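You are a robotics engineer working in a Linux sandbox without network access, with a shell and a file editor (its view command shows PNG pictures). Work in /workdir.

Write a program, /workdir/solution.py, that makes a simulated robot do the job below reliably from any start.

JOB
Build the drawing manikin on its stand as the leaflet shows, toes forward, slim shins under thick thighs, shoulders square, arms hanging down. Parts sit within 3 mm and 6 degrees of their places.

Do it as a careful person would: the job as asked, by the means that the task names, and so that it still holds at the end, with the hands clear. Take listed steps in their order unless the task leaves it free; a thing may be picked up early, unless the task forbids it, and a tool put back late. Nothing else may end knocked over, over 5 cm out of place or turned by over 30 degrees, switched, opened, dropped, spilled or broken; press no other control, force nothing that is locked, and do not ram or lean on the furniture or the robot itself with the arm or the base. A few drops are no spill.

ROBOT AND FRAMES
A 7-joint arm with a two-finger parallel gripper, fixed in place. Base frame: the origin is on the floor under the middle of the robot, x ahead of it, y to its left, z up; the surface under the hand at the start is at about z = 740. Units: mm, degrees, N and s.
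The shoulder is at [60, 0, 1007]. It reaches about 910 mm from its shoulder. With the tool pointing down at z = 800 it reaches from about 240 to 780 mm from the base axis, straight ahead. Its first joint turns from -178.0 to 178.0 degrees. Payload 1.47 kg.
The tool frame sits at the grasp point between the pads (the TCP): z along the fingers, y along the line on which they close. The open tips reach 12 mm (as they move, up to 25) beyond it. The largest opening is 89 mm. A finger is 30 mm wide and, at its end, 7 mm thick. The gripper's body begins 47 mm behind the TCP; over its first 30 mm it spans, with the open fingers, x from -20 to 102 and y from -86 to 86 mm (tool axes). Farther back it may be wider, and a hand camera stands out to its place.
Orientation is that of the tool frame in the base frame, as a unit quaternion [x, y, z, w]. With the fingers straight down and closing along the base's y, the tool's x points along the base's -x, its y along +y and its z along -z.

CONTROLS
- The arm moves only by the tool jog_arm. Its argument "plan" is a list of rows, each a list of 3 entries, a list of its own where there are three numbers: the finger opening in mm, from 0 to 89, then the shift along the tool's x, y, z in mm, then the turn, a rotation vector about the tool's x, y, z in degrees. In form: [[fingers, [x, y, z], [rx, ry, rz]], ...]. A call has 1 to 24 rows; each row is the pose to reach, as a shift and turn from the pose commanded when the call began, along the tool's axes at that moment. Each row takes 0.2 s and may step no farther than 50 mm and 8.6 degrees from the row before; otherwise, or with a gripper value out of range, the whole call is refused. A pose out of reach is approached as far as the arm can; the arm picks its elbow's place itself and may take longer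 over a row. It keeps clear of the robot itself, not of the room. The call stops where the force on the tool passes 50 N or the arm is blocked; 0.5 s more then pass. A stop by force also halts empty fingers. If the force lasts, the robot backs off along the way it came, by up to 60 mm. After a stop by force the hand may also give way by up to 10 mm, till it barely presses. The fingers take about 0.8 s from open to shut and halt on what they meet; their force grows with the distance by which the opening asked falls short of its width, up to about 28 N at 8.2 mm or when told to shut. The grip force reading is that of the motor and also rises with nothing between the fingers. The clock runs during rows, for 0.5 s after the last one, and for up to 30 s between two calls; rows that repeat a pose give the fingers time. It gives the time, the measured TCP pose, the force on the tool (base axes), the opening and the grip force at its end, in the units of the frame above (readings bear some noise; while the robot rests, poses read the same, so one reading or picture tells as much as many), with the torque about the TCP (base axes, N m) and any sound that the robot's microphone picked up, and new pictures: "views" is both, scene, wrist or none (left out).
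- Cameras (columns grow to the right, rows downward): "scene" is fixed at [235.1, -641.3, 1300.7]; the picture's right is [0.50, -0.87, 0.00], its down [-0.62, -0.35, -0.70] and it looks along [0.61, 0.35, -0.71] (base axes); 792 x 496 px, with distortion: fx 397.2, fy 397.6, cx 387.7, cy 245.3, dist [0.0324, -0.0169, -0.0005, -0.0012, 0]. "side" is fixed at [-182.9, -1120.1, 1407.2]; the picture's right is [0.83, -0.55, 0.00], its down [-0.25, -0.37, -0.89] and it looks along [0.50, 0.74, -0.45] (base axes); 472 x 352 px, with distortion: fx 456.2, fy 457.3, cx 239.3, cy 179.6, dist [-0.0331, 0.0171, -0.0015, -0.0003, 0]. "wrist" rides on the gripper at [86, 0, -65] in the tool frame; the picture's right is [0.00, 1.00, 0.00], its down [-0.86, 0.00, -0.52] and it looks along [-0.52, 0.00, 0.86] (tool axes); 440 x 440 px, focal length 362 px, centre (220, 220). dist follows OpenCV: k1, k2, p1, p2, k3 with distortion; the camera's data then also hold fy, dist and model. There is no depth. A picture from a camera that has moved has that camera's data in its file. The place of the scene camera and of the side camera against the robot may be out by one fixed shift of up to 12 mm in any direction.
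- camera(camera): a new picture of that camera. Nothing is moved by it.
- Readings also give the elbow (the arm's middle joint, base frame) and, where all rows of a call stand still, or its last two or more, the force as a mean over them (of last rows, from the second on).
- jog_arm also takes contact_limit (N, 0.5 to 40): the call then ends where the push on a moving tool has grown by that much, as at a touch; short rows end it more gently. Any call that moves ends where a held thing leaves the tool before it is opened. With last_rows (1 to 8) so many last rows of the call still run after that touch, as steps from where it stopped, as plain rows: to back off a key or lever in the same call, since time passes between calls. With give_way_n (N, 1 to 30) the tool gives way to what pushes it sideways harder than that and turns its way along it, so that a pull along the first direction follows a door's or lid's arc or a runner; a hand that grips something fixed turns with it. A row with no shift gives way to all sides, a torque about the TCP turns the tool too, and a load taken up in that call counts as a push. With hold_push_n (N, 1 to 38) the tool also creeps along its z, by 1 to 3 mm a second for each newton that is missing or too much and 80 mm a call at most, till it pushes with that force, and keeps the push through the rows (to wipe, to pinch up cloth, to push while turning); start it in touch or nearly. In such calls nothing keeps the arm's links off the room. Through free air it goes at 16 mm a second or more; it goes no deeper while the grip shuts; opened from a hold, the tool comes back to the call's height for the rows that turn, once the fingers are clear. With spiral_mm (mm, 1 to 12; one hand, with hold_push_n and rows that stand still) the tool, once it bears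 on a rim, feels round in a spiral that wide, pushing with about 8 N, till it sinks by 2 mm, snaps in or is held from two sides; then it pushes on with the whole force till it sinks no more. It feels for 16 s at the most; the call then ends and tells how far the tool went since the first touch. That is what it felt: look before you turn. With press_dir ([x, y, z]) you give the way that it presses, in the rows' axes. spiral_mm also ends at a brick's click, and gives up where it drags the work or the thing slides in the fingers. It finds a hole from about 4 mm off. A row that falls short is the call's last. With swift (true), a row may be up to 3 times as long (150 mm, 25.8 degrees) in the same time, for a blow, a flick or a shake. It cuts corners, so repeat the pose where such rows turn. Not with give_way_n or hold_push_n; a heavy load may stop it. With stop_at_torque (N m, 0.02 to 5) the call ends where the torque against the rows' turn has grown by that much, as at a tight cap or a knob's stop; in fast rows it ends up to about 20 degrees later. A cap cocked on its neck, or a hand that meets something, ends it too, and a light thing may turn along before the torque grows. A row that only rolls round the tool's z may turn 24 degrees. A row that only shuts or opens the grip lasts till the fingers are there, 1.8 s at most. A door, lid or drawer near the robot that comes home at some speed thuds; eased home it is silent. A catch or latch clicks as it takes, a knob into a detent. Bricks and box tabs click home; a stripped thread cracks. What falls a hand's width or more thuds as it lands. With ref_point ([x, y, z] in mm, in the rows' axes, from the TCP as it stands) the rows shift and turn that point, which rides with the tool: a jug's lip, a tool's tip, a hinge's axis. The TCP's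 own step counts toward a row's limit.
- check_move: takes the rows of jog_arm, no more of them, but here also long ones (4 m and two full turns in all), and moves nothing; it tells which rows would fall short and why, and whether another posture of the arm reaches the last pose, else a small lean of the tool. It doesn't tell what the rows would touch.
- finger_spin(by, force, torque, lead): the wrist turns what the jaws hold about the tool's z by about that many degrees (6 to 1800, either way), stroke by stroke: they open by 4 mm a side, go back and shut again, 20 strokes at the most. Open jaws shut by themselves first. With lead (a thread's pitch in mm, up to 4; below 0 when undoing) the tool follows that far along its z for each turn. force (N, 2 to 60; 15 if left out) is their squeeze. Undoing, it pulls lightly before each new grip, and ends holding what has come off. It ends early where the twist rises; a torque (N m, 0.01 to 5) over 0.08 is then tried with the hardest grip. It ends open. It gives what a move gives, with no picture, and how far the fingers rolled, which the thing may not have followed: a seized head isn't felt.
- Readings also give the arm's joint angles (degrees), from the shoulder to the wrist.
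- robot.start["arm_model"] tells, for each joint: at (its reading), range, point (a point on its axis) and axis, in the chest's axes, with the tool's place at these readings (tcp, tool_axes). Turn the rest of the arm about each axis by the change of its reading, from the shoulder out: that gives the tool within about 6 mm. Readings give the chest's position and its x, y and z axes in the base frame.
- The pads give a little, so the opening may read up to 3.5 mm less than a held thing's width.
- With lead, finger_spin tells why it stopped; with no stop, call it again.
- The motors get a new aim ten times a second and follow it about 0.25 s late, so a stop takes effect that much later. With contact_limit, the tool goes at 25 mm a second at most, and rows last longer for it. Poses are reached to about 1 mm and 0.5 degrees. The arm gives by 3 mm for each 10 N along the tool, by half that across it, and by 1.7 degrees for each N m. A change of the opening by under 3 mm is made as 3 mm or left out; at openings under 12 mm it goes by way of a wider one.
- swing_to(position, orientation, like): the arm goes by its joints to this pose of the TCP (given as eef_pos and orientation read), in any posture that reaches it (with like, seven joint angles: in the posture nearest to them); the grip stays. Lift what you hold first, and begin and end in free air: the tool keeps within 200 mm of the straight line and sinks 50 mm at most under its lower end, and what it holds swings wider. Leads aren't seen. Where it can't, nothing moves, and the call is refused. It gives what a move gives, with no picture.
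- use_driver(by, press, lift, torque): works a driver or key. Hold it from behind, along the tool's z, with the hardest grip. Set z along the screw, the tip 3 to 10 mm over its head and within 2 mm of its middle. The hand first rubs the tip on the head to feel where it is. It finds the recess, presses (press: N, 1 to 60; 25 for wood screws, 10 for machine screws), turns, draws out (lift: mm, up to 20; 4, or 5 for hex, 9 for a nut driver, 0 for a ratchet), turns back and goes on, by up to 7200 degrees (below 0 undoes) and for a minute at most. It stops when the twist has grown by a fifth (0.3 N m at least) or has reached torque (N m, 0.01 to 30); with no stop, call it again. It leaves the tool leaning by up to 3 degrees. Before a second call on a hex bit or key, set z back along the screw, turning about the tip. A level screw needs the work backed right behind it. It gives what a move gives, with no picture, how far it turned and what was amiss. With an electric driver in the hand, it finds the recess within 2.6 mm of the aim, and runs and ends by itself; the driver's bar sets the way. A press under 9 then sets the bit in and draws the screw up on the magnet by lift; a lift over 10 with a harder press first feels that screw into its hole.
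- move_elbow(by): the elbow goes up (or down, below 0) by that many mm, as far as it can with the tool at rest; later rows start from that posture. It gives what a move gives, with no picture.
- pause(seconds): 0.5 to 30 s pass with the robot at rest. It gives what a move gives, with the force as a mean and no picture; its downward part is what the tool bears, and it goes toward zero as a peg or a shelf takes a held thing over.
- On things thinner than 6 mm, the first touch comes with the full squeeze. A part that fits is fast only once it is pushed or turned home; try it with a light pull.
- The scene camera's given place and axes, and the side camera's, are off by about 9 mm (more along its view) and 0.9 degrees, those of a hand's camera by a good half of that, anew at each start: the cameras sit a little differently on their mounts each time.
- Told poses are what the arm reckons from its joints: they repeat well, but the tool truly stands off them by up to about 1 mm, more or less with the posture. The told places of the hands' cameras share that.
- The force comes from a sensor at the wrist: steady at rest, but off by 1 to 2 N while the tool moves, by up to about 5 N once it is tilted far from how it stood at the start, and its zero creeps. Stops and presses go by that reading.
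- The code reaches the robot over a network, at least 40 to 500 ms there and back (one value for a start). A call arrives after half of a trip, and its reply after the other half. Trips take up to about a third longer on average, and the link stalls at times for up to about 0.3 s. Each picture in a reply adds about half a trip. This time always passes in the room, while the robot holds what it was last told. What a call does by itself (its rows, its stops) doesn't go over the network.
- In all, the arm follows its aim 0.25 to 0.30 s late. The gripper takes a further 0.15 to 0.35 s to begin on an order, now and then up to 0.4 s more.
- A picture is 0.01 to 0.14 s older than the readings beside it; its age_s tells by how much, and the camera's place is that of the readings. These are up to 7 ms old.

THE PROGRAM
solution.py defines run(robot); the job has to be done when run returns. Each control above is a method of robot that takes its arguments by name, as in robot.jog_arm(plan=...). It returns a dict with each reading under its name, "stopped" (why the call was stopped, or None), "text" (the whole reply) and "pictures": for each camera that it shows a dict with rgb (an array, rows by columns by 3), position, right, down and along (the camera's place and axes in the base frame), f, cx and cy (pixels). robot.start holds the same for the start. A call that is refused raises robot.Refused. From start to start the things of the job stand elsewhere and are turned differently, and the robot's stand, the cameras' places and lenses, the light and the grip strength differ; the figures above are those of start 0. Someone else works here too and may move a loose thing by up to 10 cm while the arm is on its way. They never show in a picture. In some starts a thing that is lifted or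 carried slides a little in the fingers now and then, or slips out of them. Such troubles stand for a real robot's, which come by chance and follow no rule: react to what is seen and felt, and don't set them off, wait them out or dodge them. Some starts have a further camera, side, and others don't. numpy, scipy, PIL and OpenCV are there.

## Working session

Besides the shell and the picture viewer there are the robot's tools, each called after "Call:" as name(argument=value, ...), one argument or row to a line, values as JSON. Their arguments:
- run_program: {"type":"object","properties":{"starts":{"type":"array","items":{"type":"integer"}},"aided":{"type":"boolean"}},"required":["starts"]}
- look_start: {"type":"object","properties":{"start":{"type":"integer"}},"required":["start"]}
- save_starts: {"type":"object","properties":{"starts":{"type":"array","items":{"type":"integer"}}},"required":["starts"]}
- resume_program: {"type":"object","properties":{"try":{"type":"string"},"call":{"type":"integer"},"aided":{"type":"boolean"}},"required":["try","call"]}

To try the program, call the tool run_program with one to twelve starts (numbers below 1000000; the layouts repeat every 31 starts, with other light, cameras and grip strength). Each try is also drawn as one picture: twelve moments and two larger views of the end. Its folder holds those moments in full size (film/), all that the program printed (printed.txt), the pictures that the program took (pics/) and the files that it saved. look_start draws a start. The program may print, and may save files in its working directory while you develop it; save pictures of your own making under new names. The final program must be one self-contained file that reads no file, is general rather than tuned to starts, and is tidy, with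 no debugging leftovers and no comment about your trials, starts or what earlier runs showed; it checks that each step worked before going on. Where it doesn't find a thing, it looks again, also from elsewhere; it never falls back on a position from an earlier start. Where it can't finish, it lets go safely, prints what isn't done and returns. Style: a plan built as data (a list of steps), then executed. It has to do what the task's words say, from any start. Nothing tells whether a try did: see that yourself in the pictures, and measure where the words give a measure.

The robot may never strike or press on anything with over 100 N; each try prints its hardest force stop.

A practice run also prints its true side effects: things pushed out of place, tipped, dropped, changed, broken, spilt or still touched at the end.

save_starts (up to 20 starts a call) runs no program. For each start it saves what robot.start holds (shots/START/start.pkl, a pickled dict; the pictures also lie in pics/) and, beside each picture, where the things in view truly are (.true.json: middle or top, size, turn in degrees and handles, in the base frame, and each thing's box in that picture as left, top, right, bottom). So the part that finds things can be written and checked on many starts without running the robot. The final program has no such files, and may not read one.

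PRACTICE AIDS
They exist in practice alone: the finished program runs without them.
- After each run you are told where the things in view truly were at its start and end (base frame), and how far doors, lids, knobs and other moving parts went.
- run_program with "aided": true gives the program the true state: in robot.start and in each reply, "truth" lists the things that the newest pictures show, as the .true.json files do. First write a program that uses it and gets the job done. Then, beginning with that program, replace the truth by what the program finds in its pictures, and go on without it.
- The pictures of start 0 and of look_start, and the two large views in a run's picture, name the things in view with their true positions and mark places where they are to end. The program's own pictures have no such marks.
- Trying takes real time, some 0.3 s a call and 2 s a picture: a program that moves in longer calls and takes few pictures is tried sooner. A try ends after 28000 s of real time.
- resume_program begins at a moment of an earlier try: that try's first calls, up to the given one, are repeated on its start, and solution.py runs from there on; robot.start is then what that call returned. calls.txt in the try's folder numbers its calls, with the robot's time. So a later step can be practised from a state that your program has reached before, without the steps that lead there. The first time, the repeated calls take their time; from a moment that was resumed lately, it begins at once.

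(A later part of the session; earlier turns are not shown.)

```bash
cd /workdir/dev/src; cat 3_eye.py
```

```text
# ----------------------------------------------------------------------------- vision

# Things that move together in a fit, and how far (mm, degrees) they may be off along and
# about the axes of the frame.
Guess = namedtuple("Guess", "things frame spread")
Outline = namedtuple("Outline", "places pixels normals materials")

WIDE, NEAR, FINE = (16, 12, 8, 5, 3, 2, 2), (8, 5, 3, 2, 2), (3, 2, 2)  # edge searches, px
STANDING = (8, 8, 1e-3, 1e-3, 1e-3, 3)      # the spread of the stand on the board


def chroma(rgb):
    """Red and blue against green, on a log scale that light and shade leave alone."""
    logs = np.log(np.maximum(rgb, 0) + 4)
    return logs[..., ::2] - logs[..., 1:2]


def sample(image, pixels, outside=0.0, method=cv2.INTER_LINEAR):
    if not pixels.size:
        return np.zeros(pixels.shape[:-1] + image.shape[2:])
    return cv2.remap(image, pixels.astype(np.float32), None, method, borderValue=(outside,) * 3)


def grown(mask, pixels):
    size = (2 * pixels + 1,) * 2
    return cv2.dilate(mask.astype(np.uint8), cv2.getStructuringElement(cv2.MORPH_ELLIPSE, size)) > 0


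class View:
    """A picture and its camera. blocked marks the pixels that the hand covers."""

    def __init__(self, picture):
        self.rgb = picture["rgb"].astype(np.float32)
        self.told = shift(picture["position"])
        axes = np.transpose([picture["right"], picture["down"], picture["along"]])
        self.told[:3, :3] = Rotation.from_matrix(axes).as_matrix()
        self.camera, self.focal = self.told, picture["f"]
        self.middle = np.array([picture["cx"], picture["cy"]]) - 0.5
        self.bend = picture.get("dist", (0, 0))[:2]
        self.chroma = chroma(cv2.blur(self.rgb, (3, 3)))
        self.blocked = np.zeros(self.rgb.shape[:2], bool)

    def project(self, points):
        local = carry(inv(self.camera), points)
        flat = local[..., :2] / np.maximum(local[..., 2:], 5)
        square = np.minimum((flat ** 2).sum(-1, keepdims=True), 2)
        return flat * (1 + self.bend[0] * square + self.bend[1] * square ** 2) * self.focal + self.middle

    def read(self, mask, points):
        """The mask's values at the points; NaN where they are out of sight."""
        values = np.where(self.blocked, np.nan, mask).astype(np.float32)
        return sample(values, self.project(points), np.nan, cv2.INTER_NEAREST)

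    def paint(self, pieces):
        mask = np.zeros(self.blocked.shape, np.uint8)
        for points in pieces:
            points = points[carry(inv(self.camera), points)[:, 2] > 5]
            if len(points):
                hull = cv2.convexHull(np.int32(self.project(points) * 16))
                cv2.fillConvexPoly(mask, hull, 1, shift=4)
        return mask

    def silhouette(self, thing, materials=(WOOD, STEEL)):
        if not self.shows(thing.centre(), -250):
            return np.zeros(self.blocked.shape, np.uint8)
        return self.paint(carry(thing.pose, points)
                          for points, material in thing.shape.pieces if material in materials)

    def shows(self, point, margin=0):
        return (np.abs(self.project(point) - self.middle) < self.middle - margin).all()

    def outline(self, thing, covered):
        """Points along the thing's outline, but for those near the covered pixels."""
        eye = carry(inv(thing.pose), origin(self.camera))
        holes = [(points, HOLE) for points, outward in thing.shape.holes
                 if unit(eye - points[0]) @ outward > 0.25]
        parts, fences = [], []
        for points, material in thing.shape.pieces + holes:
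            in_front = material == HOLE or (
                material == STEEL and (points[32] - points[0]) @ (eye - points[0]) > 0)
            points = carry(thing.pose, points)
            if carry(inv(self.camera), points)[:, 2].min() < 20:
                continue
            pixels = self.project(points)
            ring = cv2.convexHull(pixels.astype(np.float32), returnPoints=False)[:, 0]
            ring = np.append(ring, ring[0])
            sides = np.diff(pixels[ring], axis=0)
            normals = unit(sides[:, ::-1] * (1, -1) + 1e-9)
            ends = np.append(0, np.cumsum(norm(sides, axis=1)))
            steps = np.interp(np.arange(0.3, ends[-1], 3), ends, np.arange(len(ends)))
            side, share = steps.astype(int), steps[:, None] % 1
            places = points[ring[side]] * (1 - share) + points[ring[side + 1]] * share
            labels = np.tile([material, len(parts), in_front], (len(side), 1))
            parts.append(np.hstack([places, normals[side], labels]))
            fences.append((normals, (normals * pixels[ring[:-1]]).sum(1), material))
        table = np.vstack(parts + [np.empty((0, 8))])
        pixels = self.project(table[:, :3])
        keep = sample(np.float32(covered | self.blocked), pixels[None], 1)[0] == 0
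        keep &= (np.abs(pixels - self.middle) < self.middle - 6).all(1)
        for number, (normals, limits, material) in enumerate(fences):
            asked = keep & (table[:, 6] != number) & ((table[:, 7] == 0) | (table[:, 5] == material))
            gaps = [((pixels[asked] + out * table[asked, 3:5]) @ normals.T - limits).max(1)
                    for out in (0.02, 2.5)]
            keep[asked] = np.min(gaps, axis=0) > np.where(table[asked, 5] < material, 2, 0)
        return Outline(table[keep, :3], pixels[keep], table[keep, 3:5], table[keep, 5])

    def across(self, outline, offsets):
        """The colours at these distances outside the outline."""
        pixels = outline.pixels[:, None] + outline.normals[:, None] * np.array(offsets)[:, None]
        return sample(self.rgb, pixels, method=cv2.INTER_CUBIC)

    def rates(self, outline, frame):
        """How far the outline moves outwards for each mm and degree that the frame moves."""
        local = carry(inv(self.camera), outline.places)
        inward = -(outline.normals * local[:, :2]).sum(1) / local[:, 2]
        push = np.column_stack([outline.normals, inward]) * self.focal / local[:, 2:]
        push = push @ self.camera[:3, :3].T
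        twist = np.radians(np.cross(outline.places - origin(frame), push))
        return np.hstack([push @ frame[:3, :3], twist @ frame[:3, :3]])


class Eye:
    """Finds things in the wrist camera's pictures and refines their poses."""

    def __init__(self, hand, start):
        self.hand, self.room = hand, hand.room
        self.told_mount = inv(hand.pose) @ View(start["pictures"]["wrist"]).told
        self.error = np.eye(4)      # how the camera truly sits against its told place
        self.white, self.vividness = np.zeros(2), 1.0

    def mount(self):
        return self.told_mount @ self.error

    def view(self, picture):
        """A view from the hand as it stands, whose readings are truer than the picture's."""
        view = View(picture)
        view.told, view.width = self.hand.pose @ self.told_mount, self.hand.width
        self.adjust(view)
        return view

    def adjust(self, view):
        """Puts the view's camera where it truly sits, and masks the fingers."""
        view.camera, tool = view.told @ self.error, view.told @ inv(self.told_mount)
        fingers = [corners([box]) * (1.15, side, 1)
                   for box in gripper_boxes(view.width)[:3] for side in (1, -1)]
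        view.blocked = grown(view.paint(carry(tool, finger) for finger in fingers), 5)

    # Colours

    def learn_colours(self, views):
        """Takes the table as white and the board's green as the measure of vividness."""
        points = plane(self.room.board, BOARD_SIZE / 2 + 70, 10)
        beyond = self.room.beyond_board(points)
        seen = np.array([[view.read(view.chroma[..., i], points) for i in (0, 1)] for view in views])
        self.white = np.nanmedian(seen[:, :, beyond > 35], axis=(0, 2))
        green = np.nanmedian(seen[:, :, beyond < -30], axis=(0, 2)) - self.white
        self.vividness = np.clip(-green[0] / 0.23, 0.6, 1.6)

    def likeness(self, colours, material):
        """From 0 to 1, how much the colours (as chroma) are those of the material.

        Wood that mirrors the gripper loses its yellow, and counts half.
        """
        red, blue = np.moveaxis((colours - self.white) / self.vividness, -1, 0)
        if material == WOOD:
            return (np.clip((red + 0.05) / 0.13, 0, 1) * np.clip((0.01 - blue) / 0.32, 0.5, 1)
                    * np.clip((0.18 - blue - 1.3 * red) / 0.14, 0, 1))
        if material == STEEL:
            return np.clip((red + 0.2) / 0.12, 0, 1) * np.clip((0.14 - red) / 0.1, 0, 1)
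        return np.clip((red + 0.15) / 0.3, 0, 1)

    def mask(self, view, material):
        alike = self.likeness(view.chroma, material) > {WOOD: 0.68, WALNUT: 0.9, STEEL: 0.5}[material]
        if material == WOOD:
            return alike
        return alike & ~grown(self.mask(view, WOOD), 4 if material == STEEL else 1)

    # Fitting outlines

    def _edges(self, view, outline, reach):
        """How far outside the outline the picture's edge lies; NaN where there is none.

        An edge is the sharpest change of colour that has the material just inside it.
        """
        offsets = np.arange(-reach - 7, reach + 3.1, 0.5)
        colours, rows = view.across(outline, offsets), np.arange(len(outline.pixels))
        tints = np.dstack([chroma(colours), 0.4 * np.log(np.maximum(colours.sum(2), 0) + 30)])
        kinds = outline.materials[:, None]
        inside = np.select([kinds == WOOD, kinds == WALNUT],
                           [self.likeness(tints[..., :2], kind) for kind in (WOOD, WALNUT)], -3 * tints[..., 2])
        drop = np.max([inside[:, start:start - 20] for start in (0, 3, 6, 9)], axis=0) - inside[:, 19:-1]
        drop = np.where(kinds == STEEL, reach <= 5, drop)
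        sharpness = norm(gaussian_filter1d(tints, 1.5, axis=1, order=1), axis=2)[:, 14:-6]
        best = (sharpness * np.clip(drop, 0, 0.5) * np.exp(-0.5 * (offsets[14:-6] / reach) ** 2)).argmax(1)
        found = (drop[rows, best] > 0.35) & (sharpness[rows, best] > 0.018)
        window = colours[rows[:, None], best[:, None] + np.arange(8, 21)]
        inner, outer = window[:, 1:3].mean(1), window[:, -3:-1].mean(1)
        step, shade = inner - outer, unit(outer + 1)
        weight = step - 0.8 * (step * shade).sum(1, keepdims=True) * shade
        share = ((window - outer[:, None]) * weight[:, None]).sum(2)
        share /= (step * weight).sum(1, keepdims=True) + 1e-6
        return np.where(found, offsets[best + 14] - 2.25 + share[:, 2:-2].sum(1) / 2, np.nan)

    def _outlines(self, view, things, others):
        """The things' outlines where no other wood meets them; others counts that wood."""
        things = [thing for thing in things if view.shows(thing.centre(), -100)]
        masks = [view.silhouette(thing) for thing in things]
        for thing, own in zip(things, masks):
            outline = view.outline(thing, grown(others + sum(masks) > own, 4))
            if len(outline.pixels):
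                yield thing, outline

    def _others(self, view, things):
        skipped = list(things) + list(self.hand.load or ())[:1]
        return sum((view.silhouette(thing) for thing in self.room.things if thing not in skipped),
                   np.zeros(view.blocked.shape, np.uint8))

    def fit(self, views, guesses, reaches=NEAR, shake=0.35, calibrate=False):
        """Moves the guessed things so that their outlines meet the edges in the views.

        Each view may be off by shake, and its edges may lie a little inside or outside.
        Sets each thing's match (the share of its outline found), marks (from -1 to 1, how
        well its pins and holes show), missed (how many points were not found) and support
        (the points found less those missed).
        """
        things = list({id(thing): thing for guess in guesses for thing in guess.things}.values())
        others = [self._others(view, things) for view in views]
        spread = np.hstack([np.array([5, 5, 5, 1, 1, 1]) if calibrate else np.full(6, 1e-4)]
                           + [guess.spread for guess in guesses] + [(shake,) * 3 + (0.3,)] * len(views))
        total, first_view = np.zeros(len(spread)), 6 + 6 * len(guesses)
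        for reach in reaches:
            square, pull = np.diag(spread ** -2.0), -total / spread ** 2
            tally = {thing: np.zeros((2, 2)) for thing in things}
            for number, view in enumerate(views):
                own = slice(first_view + 4 * number, first_view + 4 * number + 4)
                view.camera = shift(total[own][:3]) @ view.told @ self.error
                for thing, outline in self._outlines(view, things, others[number]):
                    miss = self._edges(view, outline, reach) - total[own][3]
                    np.add.at(tally[thing], (1 * (outline.materials > WALNUT), 1 * (np.abs(miss) < 1.3)), 1)
                    rates = np.zeros((len(miss), len(spread)))
                    rates[:, :6] = -view.rates(outline, view.camera)
                    rates[:, own] = 1
                    rates[:, own][:, :3] = -view.rates(outline, np.eye(4))[:, :3]
                    for index, guess in enumerate(guesses, 1):
                        if thing in guess.things:
                            rates[:, 6 * index:6 * index + 6] = view.rates(outline, guess.frame)
                    weights = np.nan_to_num(1 / (1 + (miss / (0.3 * reach)) ** 2))
                    square += rates.T * weights @ rates
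                    pull += rates.T * weights @ np.nan_to_num(miss)
            change = np.linalg.solve(square, pull)
            total += change
            self.error = self.error @ motion(change[:6])
            for index, guess in enumerate(guesses, 1):
                for thing in guess.things:
                    thing.pose = about(guess.frame, motion(change[6 * index:][:6])) @ thing.pose
        for view in views:
            view.camera = view.told @ self.error
        for thing, (body, marks) in tally.items():
            thing.match = body[1] / max(body.sum(), 20)
            thing.marks = (marks[1] - marks[0]) / (marks.sum() + 10)
            thing.missed, thing.support = body[0] + marks[0], (body + marks) @ (-1, 1)

    def search(self, views, things, frame, changes):
        """Makes that one of the changes, given in the frame, with which the outlines show most."""
        poses, others = [thing.pose for thing in things], [self._others(view, things) for view in views]

        def contrast(change):
            total = 0
            for thing, pose in zip(things, poses):
                thing.pose = about(frame, change) @ pose
            for view, wood in zip(views, others):
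                for _, outline in self._outlines(view, things, wood):
                    inner, outer = view.across(outline, (-2, 2)).transpose(1, 0, 2)
                    steps = norm(inner - outer, axis=1) / norm(inner + outer + 30, axis=1)
                    total += (np.minimum(steps, 0.25) - 0.06)[outline.materials != WALNUT].sum()
            return total

        contrast(max(changes, key=contrast))

    def filled(self, views, thing):
        """The share of the thing's body that the views show as wood; NaN if they hardly show it."""
        points = carry(thing.pose, thing.shape.core)
        seen = np.array([view.read(self.mask(view, WOOD), points[None]) for view in views])
        return np.nanmean(seen) if np.isfinite(seen).sum() > 30 else np.nan

    def stray_wood(self, view, point, radius):
        """Whether wood that belongs to no known thing shows on the floor round the point."""
        known = grown(self._others(view, []) + view.paint([self.room.leaflet])
                      + view.silhouette(self.room.stand, [WALNUT]), 9)
        stray = ~grown(~self.mask(view, WOOD) | known, 2)
        return np.nansum(view.read(stray, plane(shift(point), (radius, radius), 3))) > 12

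    # Finding things

    def find_board(self, views, centre, half_size, spacing, yaws):
        """The board's pose: where a rectangle of its size covers the most green, if any."""
        votes = 0
        for view in views:
            light = view.rgb.sum(2)
            red, blue = (view.chroma - np.median(view.chroma[light > np.quantile(light, 0.9)], 0)).T
            green = ((red < -0.11) & (blue < 0.03)).T & (light > 60)
            votes += np.nan_to_num(view.read(green * 1.5 - 0.5, plane(centre, half_size, spacing)))
        options = []
        for yaw in yaws:
            points = plane(centre @ turn(Z * yaw), half_size, spacing)
            cells = (carry(inv(centre), points)[..., 1::-1] + half_size[::-1]) / spacing
            size = tuple(int(side // spacing) // 2 * 2 + 1 for side in BOARD_SIZE[::-1])
            cover = cv2.boxFilter(sample(votes, cells), -1, size, borderType=cv2.BORDER_CONSTANT)
            options.append((cover.max(), yaw, points.reshape(-1, 3)[cover.argmax()]))
        cover, yaw, point = max(options, key=lambda option: option[0])
        if cover < 0.2:
            return None
        board = shift(point) @ turn(Z * (heading(axis(centre, 0)) + yaw))
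        return board @ turn(Z * (0 if axis(board, 1) @ point > 0 else 180))

    def _solid(self, views, material, points, share):
        """Which of the points that share of the views show in the material; wood hides walnut."""
        seen = np.array([view.read(np.where(self.mask(view, WOOD) & (material == WALNUT), np.nan,
                                            grown(self.mask(view, material), 1)), points) for view in views])
        count = np.isfinite(seen).sum(0)
        return (count >= 2) & (np.nansum(seen, 0) > share * count)

    def _patches(self, points, solid, known, gap, least):
        """The connected patches of solid points away from known things, the largest first."""
        if known:
            clouds = KDTree(np.vstack([carry(thing.pose, thing.shape.cloud) for thing in known]))
            solid[solid] = clouds.query(points[solid])[0] > gap
        _, labels, sizes, _ = cv2.connectedComponentsWithStats(np.uint8(solid))
        sizes = sizes[:, cv2.CC_STAT_AREA]
        return [points[labels == n] for n in 1 + np.argsort(-sizes[1:]) if sizes[n] >= least]

    def footprints(self, views, material, known=(), margin=150):
        """The patches just over the floor that the views agree to show in the material."""
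        points = plane(self.room.board, BOARD_SIZE / 2 + margin, 2.5)
        points[..., 2] = 10 + (self.room.floor(points) if material == WOOD else points[..., 2])
        share = 0.75 if material == WOOD else 0.55
        solid = np.any([self._solid(views, material, points + up * Z, share) for up in (-3, 4)], 0)
        return self._patches(points, ~grown(~solid, 1), known, 10, 4)

    def find_studs(self, views):
        """The tops of the small steel studs that stand on the board."""
        points = plane(self.room.board, BOARD_SIZE / 2 - 20, 1.5)
        solid = np.all([self._solid(views, STEEL, points + up * Z, 0.55) for up in (5, 9)], 0)
        patches = self._patches(points, solid, self.room.things, 4, 3)
        tops = [patch.mean(0) + CIRCLE[::4] * 3.5 + 11 * Z for patch in patches if len(patch) < 60]
        return np.reshape(tops, (-1, 3))

    def identify(self, views, point, shapes):
        """The loose part, resting in one of its ways, that looks most like what is at the point."""
        views = [view for view in views if view.shows(point, 10)]
        views = sorted(views, key=lambda view: norm(origin(view.camera) - point))[:6]
        masks = [self.mask(view, WOOD) for view in views]
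        options = [list(self._placings(views, masks, point, shape)) for shape in shapes]
        things = []
        for placings in sorted(options, key=lambda placings: -max(p[0] for p in placings))[:5]:
            for _, thing in placings:
                self.fit(views, [self.freedom(thing, len(views))])
                things.append(thing)
            if max(map(self.credit, things)) > 0.88:
                break
        thing = max(things, key=self.credit)
        self.fit_loose(views, thing, FINE)
        return thing

    def fit_loose(self, views, thing, reaches=NEAR):
        """Fits a loose thing. An arm may have rolled by any angle, which only its pin shows."""
        self.fit(views, [self.freedom(thing, len(views))], reaches)
        if thing.is_arm():
            self.search(views, [thing], thing.pose, turn(np.outer(np.arange(0, 360, 7.5), Z)))
            self.fit(views, [self.freedom(thing, len(views))], FINE)

    def _placings(self, views, masks, point, shape):
        """For each of the shape's rests, where it is best covered by wood, and a score."""
        nudges = plane(np.eye(4), (6, 6), 3).reshape(-1, 1, 3)
        floor = self.room.floor(point)
        for up in shape.rests:
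            yaws = (0,) if shape.round and up[2] > 0.9 else range(0, 360, 9)
            poses = np.array([shape.resting(up, yaw, *point[:2], floor) for yaw in yaws])
            cores = carry(poses, shape.core)
            low = np.abs(cores[0, :, 2] - floor - 8) < 7
            moves = (point - cores[:, low].mean(1))[:, None, None] * (1, 1, 0) + nudges
            points = (cores[:, None] + moves).reshape(-1, len(shape.core), 3)
            seen = np.array([view.read(mask, points) for view, mask in zip(views, masks)])
            shares = np.nansum(seen, (0, 2)) / np.maximum(np.isfinite(seen).sum((0, 2)), 1)
            shares = shares.reshape(moves.shape[:2])
            best = shares.max(1).argmax()
            for yaw in {best, (best + len(yaws) // 2) % len(yaws)}:
                pose = shift(moves[yaw, shares[yaw].argmax(), 0]) @ poses[yaw]
                yield shape.volume ** 0.5 * (5 * shares[yaw].max() - 4), Thing(shape, pose)

    def credit(self, thing):
        """A loose thing's match, less if it floats or lies in an unusual way."""
        points = carry(thing.pose, thing.shape.points)
        gap = (points[:, 2] - self.room.floor(points)).min()
        unusual = thing.up()[2] < 0.8 and not thing.is_arm()
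        return thing.match + 0.1 * thing.marks - 0.03 * max(abs(gap) - 2, 0) - 0.12 * unusual

    def freedom(self, thing, views):
        """How a loose thing may be off. On the board's edge it may lean, if enough views tell."""
        if thing is self.room.stand:
            return Guess([thing], thing.pose, STANDING)
        points = carry(thing.pose, thing.shape.points)
        beyond = self.room.beyond_board(points[points[:, 2] < points[:, 2].min() + 12])
        lean = 0.1 if thing.up()[2] > 0.999 else 2
        if views > 1 and beyond.max() > -4 and beyond.min() < 4:
            return Guess([thing], shift(thing.centre()), (8, 8, 4, 10, 10, 20))
        return Guess([thing], shift(thing.centre()), (8, 8, lean / 4, lean, lean, 20))
```

```bash
cd /workdir/dev/src; cat 4_grasps.py 5_scout.py
```

```text
# ----------------------------------------------------------------------------- grasps

# A way to hold a shape: the tool's poses in the part's frame, one for each closing direction.
# The open tool stands askew by roll; the part rights itself as the fingers close.
Way = namedtuple("Way", "cost grip opening holds roll")
# Where the tool takes or leaves a part: its pose there, and the postures from which it
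# gets there along a straight line, empty and laden.
Station = namedtuple("Station", "cost pose empty laden")
Grasp = namedtuple("Grasp", "cost thing way hold pick place goal")
NO_GRASP = Grasp(np.inf, *[None] * 6)

STAND_OFF = 42.0        # how far from its pin or hole a part is held for aiming


def room_to_leave(shape):
    return 4.5 if shape.name == "arm" else 8.0


def holds_of(grip, pitch, aside=0, bite=1):
    frames = shift(grip.point) @ turn(np.outer(np.subtract(grip.directions, 90), Z)) @ DOWN
    return frames @ turn(Y * pitch) @ shift(aside, 0, bite * grip.bite - finger_tip(grip.width))


@cache
def ways_to_hold(shape):
    ways = []
    for grip in shape.grips:
        for pitch, aside, bite in product(grip.pitches, grip.asides, (1, 0.7, 0.35)):
            holds, opening = holds_of(grip, pitch, aside, bite), grip.width + 10
            if box_distance(folded(carry(inv(holds[0]), shape.cloud)), gripper_boxes(opening)) > 2:
                cost = grip.cost + abs(aside) + 25 * (1 - bite) + 6 * (pitch < 0)
                pivot = shift(carry(inv(holds[0]), np.array(grip.point)))
                rolls = [0] if shape.round or abs(pitch) > 30 else [0, 9, -9, 18, -18]
                ways += [Way(cost + 6 * abs(roll), grip, opening, holds, about(pivot, turn(X * roll)))
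                         for roll in rolls]
                ways.append(Way(cost + 45, grip, grip.width + 4.5, holds, np.eye(4)))
    return ways


class Planner:
    """Chooses how to hold a part so that the arm can both take it and bring it to its goal."""

    def __init__(self, room):
        self.room, self.reach = room, room.reach

    def hover(self, poses, opening):
        """Where the empty hand stands before it goes straight to the poses."""
        back = poses @ shift(-55 * Z)
        up = Z - axis(poses, 1) * axis(poses, 1)[:, 2:]
        lift = np.maximum(CLEAR - self.room.floor_space(back, opening), 15)
        return shift(up * lift[:, None]) @ back

    def stations(self, poses, width, opening, obstacles, line):
        """The stations at the poses, which the laden hand leaves or enters along line.

        Coming from the side, the inner finger may just brush the waist.
        """
        room, reach, line = self.room, self.reach, np.broadcast_to(line, (len(poses), 3))
        brush = 3 if norm(line[0, :2]) > 20 else 0
        stations = [Station(np.inf, pose, None, None) for pose in poses]
        gaps = np.minimum(room.gripper_space(poses, opening, obstacles) + brush,
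                          5 * room.floor_space(poses, width) - 8)
        numbers = np.flatnonzero(gaps > 1)
        joints = reach.solve(poses[numbers])
        numbers, joints = (rows[np.isfinite(joints[:, 0])] for rows in (numbers, joints))
        if not len(numbers):
            return stations
        poses, gaps = poses[numbers], np.minimum(gaps[numbers], room.arm_space(joints, obstacles) - 5)
        costs, ends = reach.strain(joints), []
        for end, fingers in ((self.hover(poses, opening), opening), (shift(line[numbers]) @ poses, width)):
            posture = joints
            for share in (0.25, 0.55, 1):
                posture = reach.follow(shift(share * (origin(end) - origin(poses))) @ poses, posture)
                gaps = np.minimum(gaps, room.space(posture, fingers, obstacles) + brush)
            ends.append(posture)
        for number, cost, gap, empty, laden in zip(numbers, costs, gaps, *ends):
            if gap > 1:
                stations[number] = Station(cost + 90 / gap, stations[number].pose, empty, laden)
        return stations

    def best(self, thing, goals, line, costs=0):
        """The cheapest grasp that brings the thing along line to one of the goals.

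        The fingers had best point down; where the line is level, they must end up level.
        """
        shape, obstacles, options = thing.shape, self.room.obstacles(but=[thing]), []
        for way in ways_to_hold(shape):
            poses = thing.pose @ way.holds @ way.roll
            picks = way.cost + angle(axis(poses, 2), -Z) ** 2 / 100
            picks[self.room.floor_space(poses, way.grip.width) < 1.8] = np.inf
            slants = angle(axis(goals @ way.holds[:, None], 2), -Z)
            places = costs + (slants ** 2 / 100 if line[2] > 20
                              else np.where(np.abs(slants - 90) < 7, 0, np.inf))
            options.append(((picks + places.min(1)).min(), way, poses, picks, places))
        best = NO_GRASP
        for least, way, poses, pick_costs, place_costs in sorted(options, key=lambda o: o[0]):
            if least + 12 >= best.cost:
                break
            width = way.grip.width
            picks = self.stations(poses, width, way.opening, obstacles, CLEAR * Z)
            pick_costs = pick_costs + [pick.cost for pick in picks]
            for i in np.argsort(pick_costs)[:1 if shape.round else None]:
                totals = pick_costs[i] + place_costs[i]
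                if totals.min() >= best.cost:
                    continue
                totals[self.room.floor_space(goals @ way.holds[i], width) < 1.8] = np.inf
                worth = np.flatnonzero(totals < min(best.cost, totals.min() + 80))
                if len(worth):
                    places = self.stations(goals[worth] @ way.holds[i], width,
                                           width + room_to_leave(shape), obstacles, line)
                    cost, j, place = min(zip(totals[worth] + [p.cost for p in places], worth, places))
                    if cost < best.cost:
                        best = Grasp(cost, thing, way, way.holds[i], picks[i], place, goals[j])
        return best

    def arm_costs(self, figures, step):
        """The costs of bringing an arm to the figures, held from its back or from its front."""
        grips = SHAPES["arm"].grips[:2]
        spine = carry(figures[0], np.outer(range(0, 360, 10), Z))
        obstacles, goals = np.vstack([self.room.fixed, spine]), figures @ placed(step)
        line, width = axis(goals, 0) * (step.depth + STAND_OFF), grips[0].width
        costs = [[[place.cost for place in self.stations(goals @ hold, width, width, obstacles, line)]
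                  for hold in holds_of(grip, 90)] for grip in grips]
        return np.minimum(costs, 100).mean(0)

    def stand_turn(self, stand):
        """By how much to turn the stand so that the hand can bring both arms from the side."""
        turns = np.arange(-100, 101, 5)
        figures = stand.pose @ turn(np.outer(turns, Z))
        left, right = (self.arm_costs(figures, step) for step in PLAN if step.action == "hang")
        costs = gaussian_filter1d(left + right[::-1], 1.2)
        costs = costs.min(0) + 0.1 * costs.max(0) + np.abs(turns) / 10 + 5 * (turns != 0)
        return turns[2:-2][costs[2:-2].argmin()]

    def twist(self, stand, degrees):
        """A grasp of the stand's pins with which the wrist can turn it that far."""
        obstacles = self.room.obstacles(but=[stand])
        poses = stand.pose @ turn(np.outer(np.linspace(0, degrees, 6), Z))
        for way in sorted(ways_to_hold(stand.shape), key=lambda way: way.cost + 99 * way.holds[0, 2, 2]):
            for hold in way.holds:
                stations = self.stations(poses @ hold, way.grip.width, way.opening, obstacles, 30 * Z)
                if (max(station.cost for station in stations) < np.inf
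                        and np.abs(np.diff([station.laden for station in stations], axis=0)).max() < 45):
                    return Grasp(0, stand, way, hold, stations[0], stations[-1], poses[-1])
        raise Trouble("the stand can't be turned")

    def mounted_grasp(self, thing):
        """The cheapest grasp of a mounted part, to set it right.

        An arm is best taken between its front and its back: that brings it plumb for sure.
        """
        obstacles, goal = self.room.obstacles(but=[thing]), self.room.stand.pose @ thing.home
        line, best = axis(goal, 0) * 30 if thing.is_arm() else Z, NO_GRASP
        for way in sorted(ways_to_hold(thing.shape), key=lambda way: way.cost):
            if way.cost < best.cost:
                picks = self.stations(thing.pose @ way.holds, way.grip.width, way.opening, obstacles, line)
                for hold, pick in zip(way.holds, picks):
                    cost = way.cost + pick.cost + angle(axis(pick.pose, 2), -Z) / 3
                    cost += 150 * thing.is_arm() * abs(axis(hold, 1) @ X)
                    if cost < best.cost:
                        best = Grasp(cost, thing, way, hold, pick, pick, goal)
        if best is NO_GRASP:
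            raise Trouble(f"the {thing.shape.name} is out of the hand's reach")
        return best

    def parking(self, thing, up, flip=False):
        """Poses on free spots of the board for a part that lay with up on top, and their costs.

        The part had best stand; an arm had best lie on the same side or, to flip, on the other.
        Chance decides between equals, so that a part laid down twice does not lie the same.
        """
        room, shape = self.room, thing.shape
        wanted = (-Y if flip == (up[1] > 0) else Y) if thing.is_arm() else Z
        radius = norm(shape.points - shape.centre, axis=1).max()
        spots = plane(room.board, BOARD_SIZE / 2 - radius - 10, 25).reshape(-1, 3)
        gaps = KDTree(room.obstacles()[:, :2]).query(spots[:, :2])[0]
        gaps = np.minimum(gaps, norm(spots - origin(room.stand.pose), axis=1) - 110)
        spot_costs = 2 * np.maximum(radius + 50 - gaps, 0) + np.abs(norm(spots[:, :2], axis=1) - 520) / 10
        goals, costs = [], []
        for _ in range(2):
            spot = spots[spot_costs.argmin()]
            for rest, yaw, drop in product([up, *shape.rests, *shape.tipped], range(0, 360, 45), (0, 9, 18)):
                goals.append(shape.resting(rest, yaw, *spot[:2], spot[2] + drop))
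                costs.append(spot_costs.min() + 3 * drop + 300 * (1 - wanted @ rest) ** 2)
            spot_costs[norm(spots - spot, axis=1) < 120] = np.inf
        return np.array(goals), costs + RANDOM.uniform(0, 15, len(costs))

    def park(self, thing, flip=False):
        goals, costs = self.parking(thing, thing.up(), flip)
        return self.best(thing, goals, CLEAR * Z, costs)

    def next_grasp(self, figure, step, later, patience):
        """The grasp that mounts the step's part or, failing that, one that makes it easier.

        later lists the steps that are still to come; patience is the highest cost of a
        grasp that is taken without more ado. Also tells which of the two it is.
        """
        loose = [thing for thing in self.room.things if thing.home is None]
        things = [thing for thing in loose if thing.shape.name == step.part]
        if not things:
            raise Trouble(f"no {step.part} is to be seen")
        fallen = [thing for thing in loose if norm((thing.centre() - origin(figure))[:2]) < 60]
        if fallen and fallen[0] not in things:
            parked = self.park(fallen[0])
            if parked is not NO_GRASP:
                return parked, False
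        things = [thing for thing in things if thing in fallen] or things
        goals = figure @ placed(step) @ turn(np.outer(SHAPES[step.part].turns, Z))
        line, flip = Z * max(step.depth + STAND_OFF, CLEAR - step.place[2]), False
        if step.action == "hang":
            line = axis(goals[0], 0) * (step.depth + STAND_OFF)
            sides = [step] + [other for other in later if other.action == "hang"]
            costs = [self.arm_costs(figure[None], side)[:, 0] for side in sides]
            things = min(permutations(things), key=lambda arms: sum(
                cost[int(arm.up()[1] > 0)] for cost, arm in zip(costs, arms)))[:1]
            flip = costs[0][int(things[0].up()[1] > 0)] > min(99, costs[0].min() + 30)
        direct = min((self.best(thing, goals, line) for thing in things), key=lambda g: g.cost)
        if direct.cost < patience:
            return direct, True
        parked = min((self.park(thing, flip) for thing in things), key=lambda g: g.cost)
        if direct.cost < parked.cost + 60:
            return direct, True
        neighbours = [other for other in loose if 0 < norm(other.centre() - things[0].centre()) < 130]
        if parked is NO_GRASP:
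            parked = min(map(self.park, neighbours), key=lambda g: g.cost, default=NO_GRASP)
        if parked is NO_GRASP:
            raise Trouble(f"the {step.part} is out of the hand's reach")
        return parked, False


# ---------------------------------------------------------------------------- looking

# Ways to vary a look that the arm can't take: bearing, slant and the factor on the distance.
LOOKS = np.array(sorted(product((0, 20, -20, 40, -40, 65, -65, 90, -90, 135, -135, 180),
                                (0, -15, 15, -30, 30), (1, 0.85, 1.2, 1.45, 1.8)),
                        key=lambda look: abs(look[0]) / 25 + abs(look[1]) / 12 + 6 * abs(np.log(look[2]))))
# The heights of the figure's joints, and how far each may lean forwards or backwards.
JOINTS = (300, 238, 184, 106, 36)
BENDS = (0, 0.6, -0.6, 1.2, -1.2, 1.8, -1.8, 2.4, -2.4, 3, -3)
# Ways in which a part may have slid and pivoted between the fingers.
SLIDES = np.array(list(product((0, 6, -6), [0], (0, 4, 8), [0], (0, 9, -9, 20, -20, 35, -35), [0])))


class Scout:
    """Points the camera and keeps the room's list of things true to what it shows.

    parts holds the mounted parts by the names of their steps; the stand's pose is the
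    figure's frame.
    """

    def __init__(self, robot, hand):
        self.robot, self.hand, self.room = robot, hand, hand.room
        self.eye, self.parts = Eye(hand, robot.start), {}
        self.sweeps, self.calibrated = 0, False

    def snap(self):
        self.hand.rest()
        reply = self.robot.camera(camera="wrist")
        log_view(self, reply)  #D
        return self.eye.view(reply["pictures"]["wrist"])

    def looks(self, point, bearings, distance, slant=31):
        """Views of the point along about these bearings, slanted from the vertical."""
        room, views = self.room, []
        if self.hand.opening < OPEN:
            self.hand.grip(OPEN)
        obstacles = thinned(room.obstacles(), 8)
        for bearing in bearings:
            poses = (shift(point) @ turn(np.outer(bearing + LOOKS[:, 0] + 90, Z))
                     @ turn(np.outer(180 - slant - LOOKS[:, 1], X))
                     @ shift(np.outer(-distance * LOOKS[:, 2], Z)) @ inv(self.eye.mount()))
            poses = poses[room.floor_space(poses, self.hand.width) > CLEAR]
            for some in np.split(poses, (12, 60)):
                joints = room.reach.solve(some)
                free = joints[room.space(joints, self.hand.width, obstacles) > 40]
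                if len(free):
                    self.hand.travel(free[0])
                    views.append(self.snap())
                    break
        return views

    def sweep(self, places):
        """Views of these places on and around the board, along it in both directions."""
        board, views = self.room.board, []
        if carry(inv(board), origin(self.hand.pose))[0] > 0:
            places = places[::-1]
        for row, bearing in ((places, 0), (places[::-1], 180)):
            for u, v in row:
                views += self.looks(carry(board, u * X + v * Y), [heading(axis(board, 0)) + bearing], 400)
        return views

    # The figure

    def figure(self):
        return list(self.parts.values())

    def figure_views(self):
        height = max(carry(thing.home, thing.shape.points)[:, 2].max() for thing in self.figure())
        point = self.room.stand.point(Z * height / 2)
        return self.looks(point, heading(point) + np.array([-120, -40, 40, 120]),
                          max(230, 60 + 0.85 * height), 27 + height / 12)

    def fit_figure(self, views, stand_too=False):
        """Fits the mounted parts; if they are not in their places, as those of a bent figure."""
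        start, supports = self.room.stand.pose, {}
        for bend in BENDS:
            supports[bend] = self.fit_bent(views, start, bend, stand_too)
            if all(thing.missed < 20 + thing.support for thing in self.figure()[1:]):
                return
        note("bends", list(supports.values()))  #D
        self.fit_bent(views, start, max(BENDS, key=lambda bend: supports[bend] - 15 * abs(bend)), stand_too)

    def fit_bent(self, views, start, bend, stand_too):
        """Fits the figure from a first guess; each part may sit loosely on the one below."""
        things = self.figure()
        for thing in things:
            thing.pose = thing.home
            for height in JOINTS:
                if height < thing.centre()[2]:
                    thing.pose = about(shift(Z * height), turn(X * bend)) @ thing.pose
            thing.pose = start @ thing.pose
        guesses = [Guess(things, start, STANDING)] if stand_too else []
        for number, thing in list(enumerate(things))[1:]:
            if thing.is_arm():
                guesses.append(Guess([thing], thing.pose @ shift(ARM_PIN * Z), (1, 0.3, 0.3, 5, 1.5, 0.1)))
                continue
            guesses.append(Guess([thing], thing.pose, (0.4, 0.4, 0.5, 1.5, 1.5, 4)))
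            if thing.shape is not things[number - 1].shape:
                frame = start @ shift(0, 0, origin(thing.home)[2])
                guesses.append(Guess(things[number:], frame, (0.5, 0.5, 0.2, 0.7, 0.7, 0.7)))
        self.eye.fit(views, guesses, WIDE)
        return sum(thing.support for thing in things[1:])

    def misfit(self, thing):
        """How far, in mm and degrees, a mounted part is from its place."""
        error = inv(self.room.stand.pose @ thing.home) @ thing.pose
        slim = thing.shape.round or thing.is_arm()
        turned = angle(axis(error, 2), Z) if slim else norm(turn_vector(error))
        return norm(carry(error, thing.shape.centre) - thing.shape.centre), turned

    def in_place(self, thing):
        return np.less(self.misfit(thing), (2.5, 5.5)).all()

    def stays(self, thing):
        """Whether the last fit found a mounted part, and near enough to its place to go on."""
        return thing.support > -15 and self.misfit(thing)[0] < 7

    def fit_load(self, view):
        """Fits the part in the fingers, where it may have slid or pivoted, and masks it."""
        hand, eye, thing = self.hand, self.eye, self.hand.load[0]
        frame = hand.pose @ shift(0, 0, finger_tip(hand.width) - 8)

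        def support_from(slide, pivot=4):
            thing.pose = about(frame, motion(slide)) @ hand.pose @ hand.gripped
            eye.fit([view], [Guess([thing], frame, (2, 0.5, 0.4, 1, pivot, 2))], WIDE, shake=0.01)
            return thing.support - 0.5 * norm(slide[:3]) - 0.2 * norm(slide[3:])

        unmoved = support_from(np.zeros(6), 0.6)
        if thing.match < 0.7 or thing.marks < -0.1:
            if support_from(max(SLIDES, key=support_from)) < unmoved + 15:
                support_from(np.zeros(6), 0.6)
            else:
                hand.gripped = inv(hand.pose) @ thing.pose
                note("slid")  #D
        if thing.is_arm():
            eye.search([view], [thing], thing.pose, turn(np.outer(np.arange(-45, 46, 1.5), Z)))
            eye.fit([view], [Guess([thing], thing.pose, (0.01,) * 5 + (5,))], FINE, shake=0.01)
        note("load", thing.shape.name, vec(inv(frame) @ thing.pose @ inv(hand.pose @ hand.gripped) @ frame), thing.match, thing.marks, thing.support)  #D
        hand.load = (thing, inv(hand.pose) @ thing.pose)
        view.blocked |= grown(view.silhouette(thing), 4)
        return view

    # Taking stock

    def find_board(self):
        """Finds the board roughly in the first pictures, or in more from farther round."""
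        pictures = [self.robot.start["pictures"][camera] for camera in ("scene", "wrist")]
        for swing in (50, -100, 0):
            board = self.eye.find_board([View(picture) for picture in pictures],
                                        shift(450, 0, TABLE_Z + BOARD_THICKNESS),
                                        np.array([900, 900]), 10, range(0, 180, 2))
            if board is not None:
                return board
            self.hand.swing(self.hand.joints + swing * np.eye(7)[0])
            pictures += [self.robot.camera(camera=camera)["pictures"][camera] for camera in ("scene", "wrist")]
        raise Trouble("the board is not to be seen")

    def find_stand(self, views):
        """Finds the stand with what it bears; returns closer views of it."""
        room, eye = self.room, self.eye
        if room.stand is None:
            room.stand = self.parts["stand"] = Thing(SHAPES["stand"], room.board)
            room.stand.home = np.eye(4)
        stand, things = room.stand, self.figure()
        room.things = list(things)
        if self.calibrated:
            eye.fit(views, [Guess(things, stand.pose, STANDING)])
        if stand.match < 0.6:
            patches = eye.footprints(views, WALNUT)
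            if not patches or len(patches[0]) < 400:
                raise Trouble("the stand is not to be seen")
            moved = shift((patches[0].mean(0) - origin(stand.pose)) * (1, 1, 0))
            for thing in things:
                thing.pose = moved @ thing.pose
        close = self.figure_views()
        guess = Guess(things, stand.pose, STANDING)
        eye.fit(views + close, [guess], WIDE, calibrate=not self.calibrated)
        eye.search(close, things, stand.pose, turn(np.outer(range(0, 180 if len(things) == 1 else 360, 3), Z)))
        eye.fit(views + close, [guess._replace(frame=stand.pose)], FINE, calibrate=not self.calibrated)
        if stand.match < 0.5:
            raise Trouble("the stand is not to be made out")
        return close

    def find_mounted(self, views):
        """Lists as mounted the parts that the views show in their places."""
        self.fit_figure(views, stand_too=True)
        stand, known = self.room.stand, self.parts
        self.parts = {"stand": stand}
        for step in PLAN:
            if step.part and all(name in self.parts for name in step.on):
                thing = known.get(step.name) or Thing(SHAPES[step.part], stand.pose @ placed(step))
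                thing.home = placed(step) if thing.home is None else thing.home
                note("filled", step.name, self.eye.filled(views, thing))  #D
                share = self.eye.filled(views, thing)
                if share > 0.9 or step.name in known and not share < 0.6:
                    self.parts[step.name] = thing
        self.room.things = [thing for thing in self.room.things if thing.home is None] + self.figure()
        if list(self.parts) != list(known):
            self.fit_figure(views, stand_too=True)

    def missing(self):
        return (Counter(SHAPES[step.part] for step in PLAN if step.part)
                - Counter(thing.shape for thing in self.room.things))

    def find_loose(self, views, closer, margin):
        """Adds the loose parts that are still missing; closer takes more views of each patch."""
        room, eye, found = self.room, self.eye, []
        patches = [patch for patch in eye.footprints(views, WOOD, room.things, margin)
                   if norm(patch.mean(0)[:2]) < 900 and cdist(patch[:, :2], room.leaflet[:, :2]).min(1).mean() > 10]
        for patch in patches[:16]:
            if not self.missing():
                break
            points = [patch.mean(0)]
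            if closer:
                views += self.looks(points[0], heading(points[0]) + np.array([-70, 0, 70]), 240)
                along = (patch - points[0]) @ np.linalg.svd(patch - points[0], full_matrices=False)[2][0]
                points += [patch[along > 0].mean(0), patch[along <= 0].mean(0)]
            thing = max((eye.identify(views, point, list(self.missing())) for point in points), key=eye.credit)
            note("patch", len(patch), thing.shape.name, thing.centre(), thing.up(), eye.credit(thing), thing.match)  #D
            found.append(thing)
            if closer and eye.credit(thing) > 0.55:
                room.things.append(thing)
        for thing in sorted(found, key=eye.credit, reverse=True):
            if not closer and eye.credit(thing) > 0.72 and thing.shape in self.missing():
                room.things.append(thing)

    def take_stock(self):
        """Finds the board, the figure as far as it stands, and the loose parts."""
        room, eye = self.room, self.eye
        if room.board is None:
            room.set_board(self.find_board())
        self.sweeps += 1
        views = self.sweep([(u + 40 * ((self.sweeps - 1) % 3), 0) for u in range(-400, 321, 180)])
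        eye.learn_colours(views)
        close = self.find_stand(views)
        views += close
        for view in views:
            eye.adjust(view)
        if not self.calibrated:
            board = eye.find_board(views, room.board, np.array([600, 300]), 2.5, np.arange(-5, 5.1, 0.5))
            room.set_board(room.board if board is None else board)
            eye.learn_colours(views)
        self.find_mounted(close)
        self.find_loose(views, False, 150)
        if self.missing():
            self.find_loose(views, True, 150)
        if self.missing():
            views += self.sweep([(-620, 0), (-400, 260), (-300, -260), (0, -260), (300, -260), (400, 260), (620, 0)])
            self.find_loose(views, True, 330)
        loose = [thing for thing in room.things if thing.home is None]
        if not self.calibrated:
            guesses = [Guess(self.figure(), room.stand.pose, STANDING)]
            eye.fit(views, guesses + [eye.freedom(thing, len(views)) for thing in loose], calibrate=True)
        for thing in loose:
            if thing.shape.round and thing.up()[2] < 0.995:
                thing.pose = thing.pose @ turn(Z * (heading(thing.up()) + 90))
        room.studs = eye.find_studs(views)
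        self.calibrated = True
        note("stock", vec(eye.error), origin(room.board), vec(room.stand.pose), [s.name for s in self.missing()], list(self.parts))  #D
```

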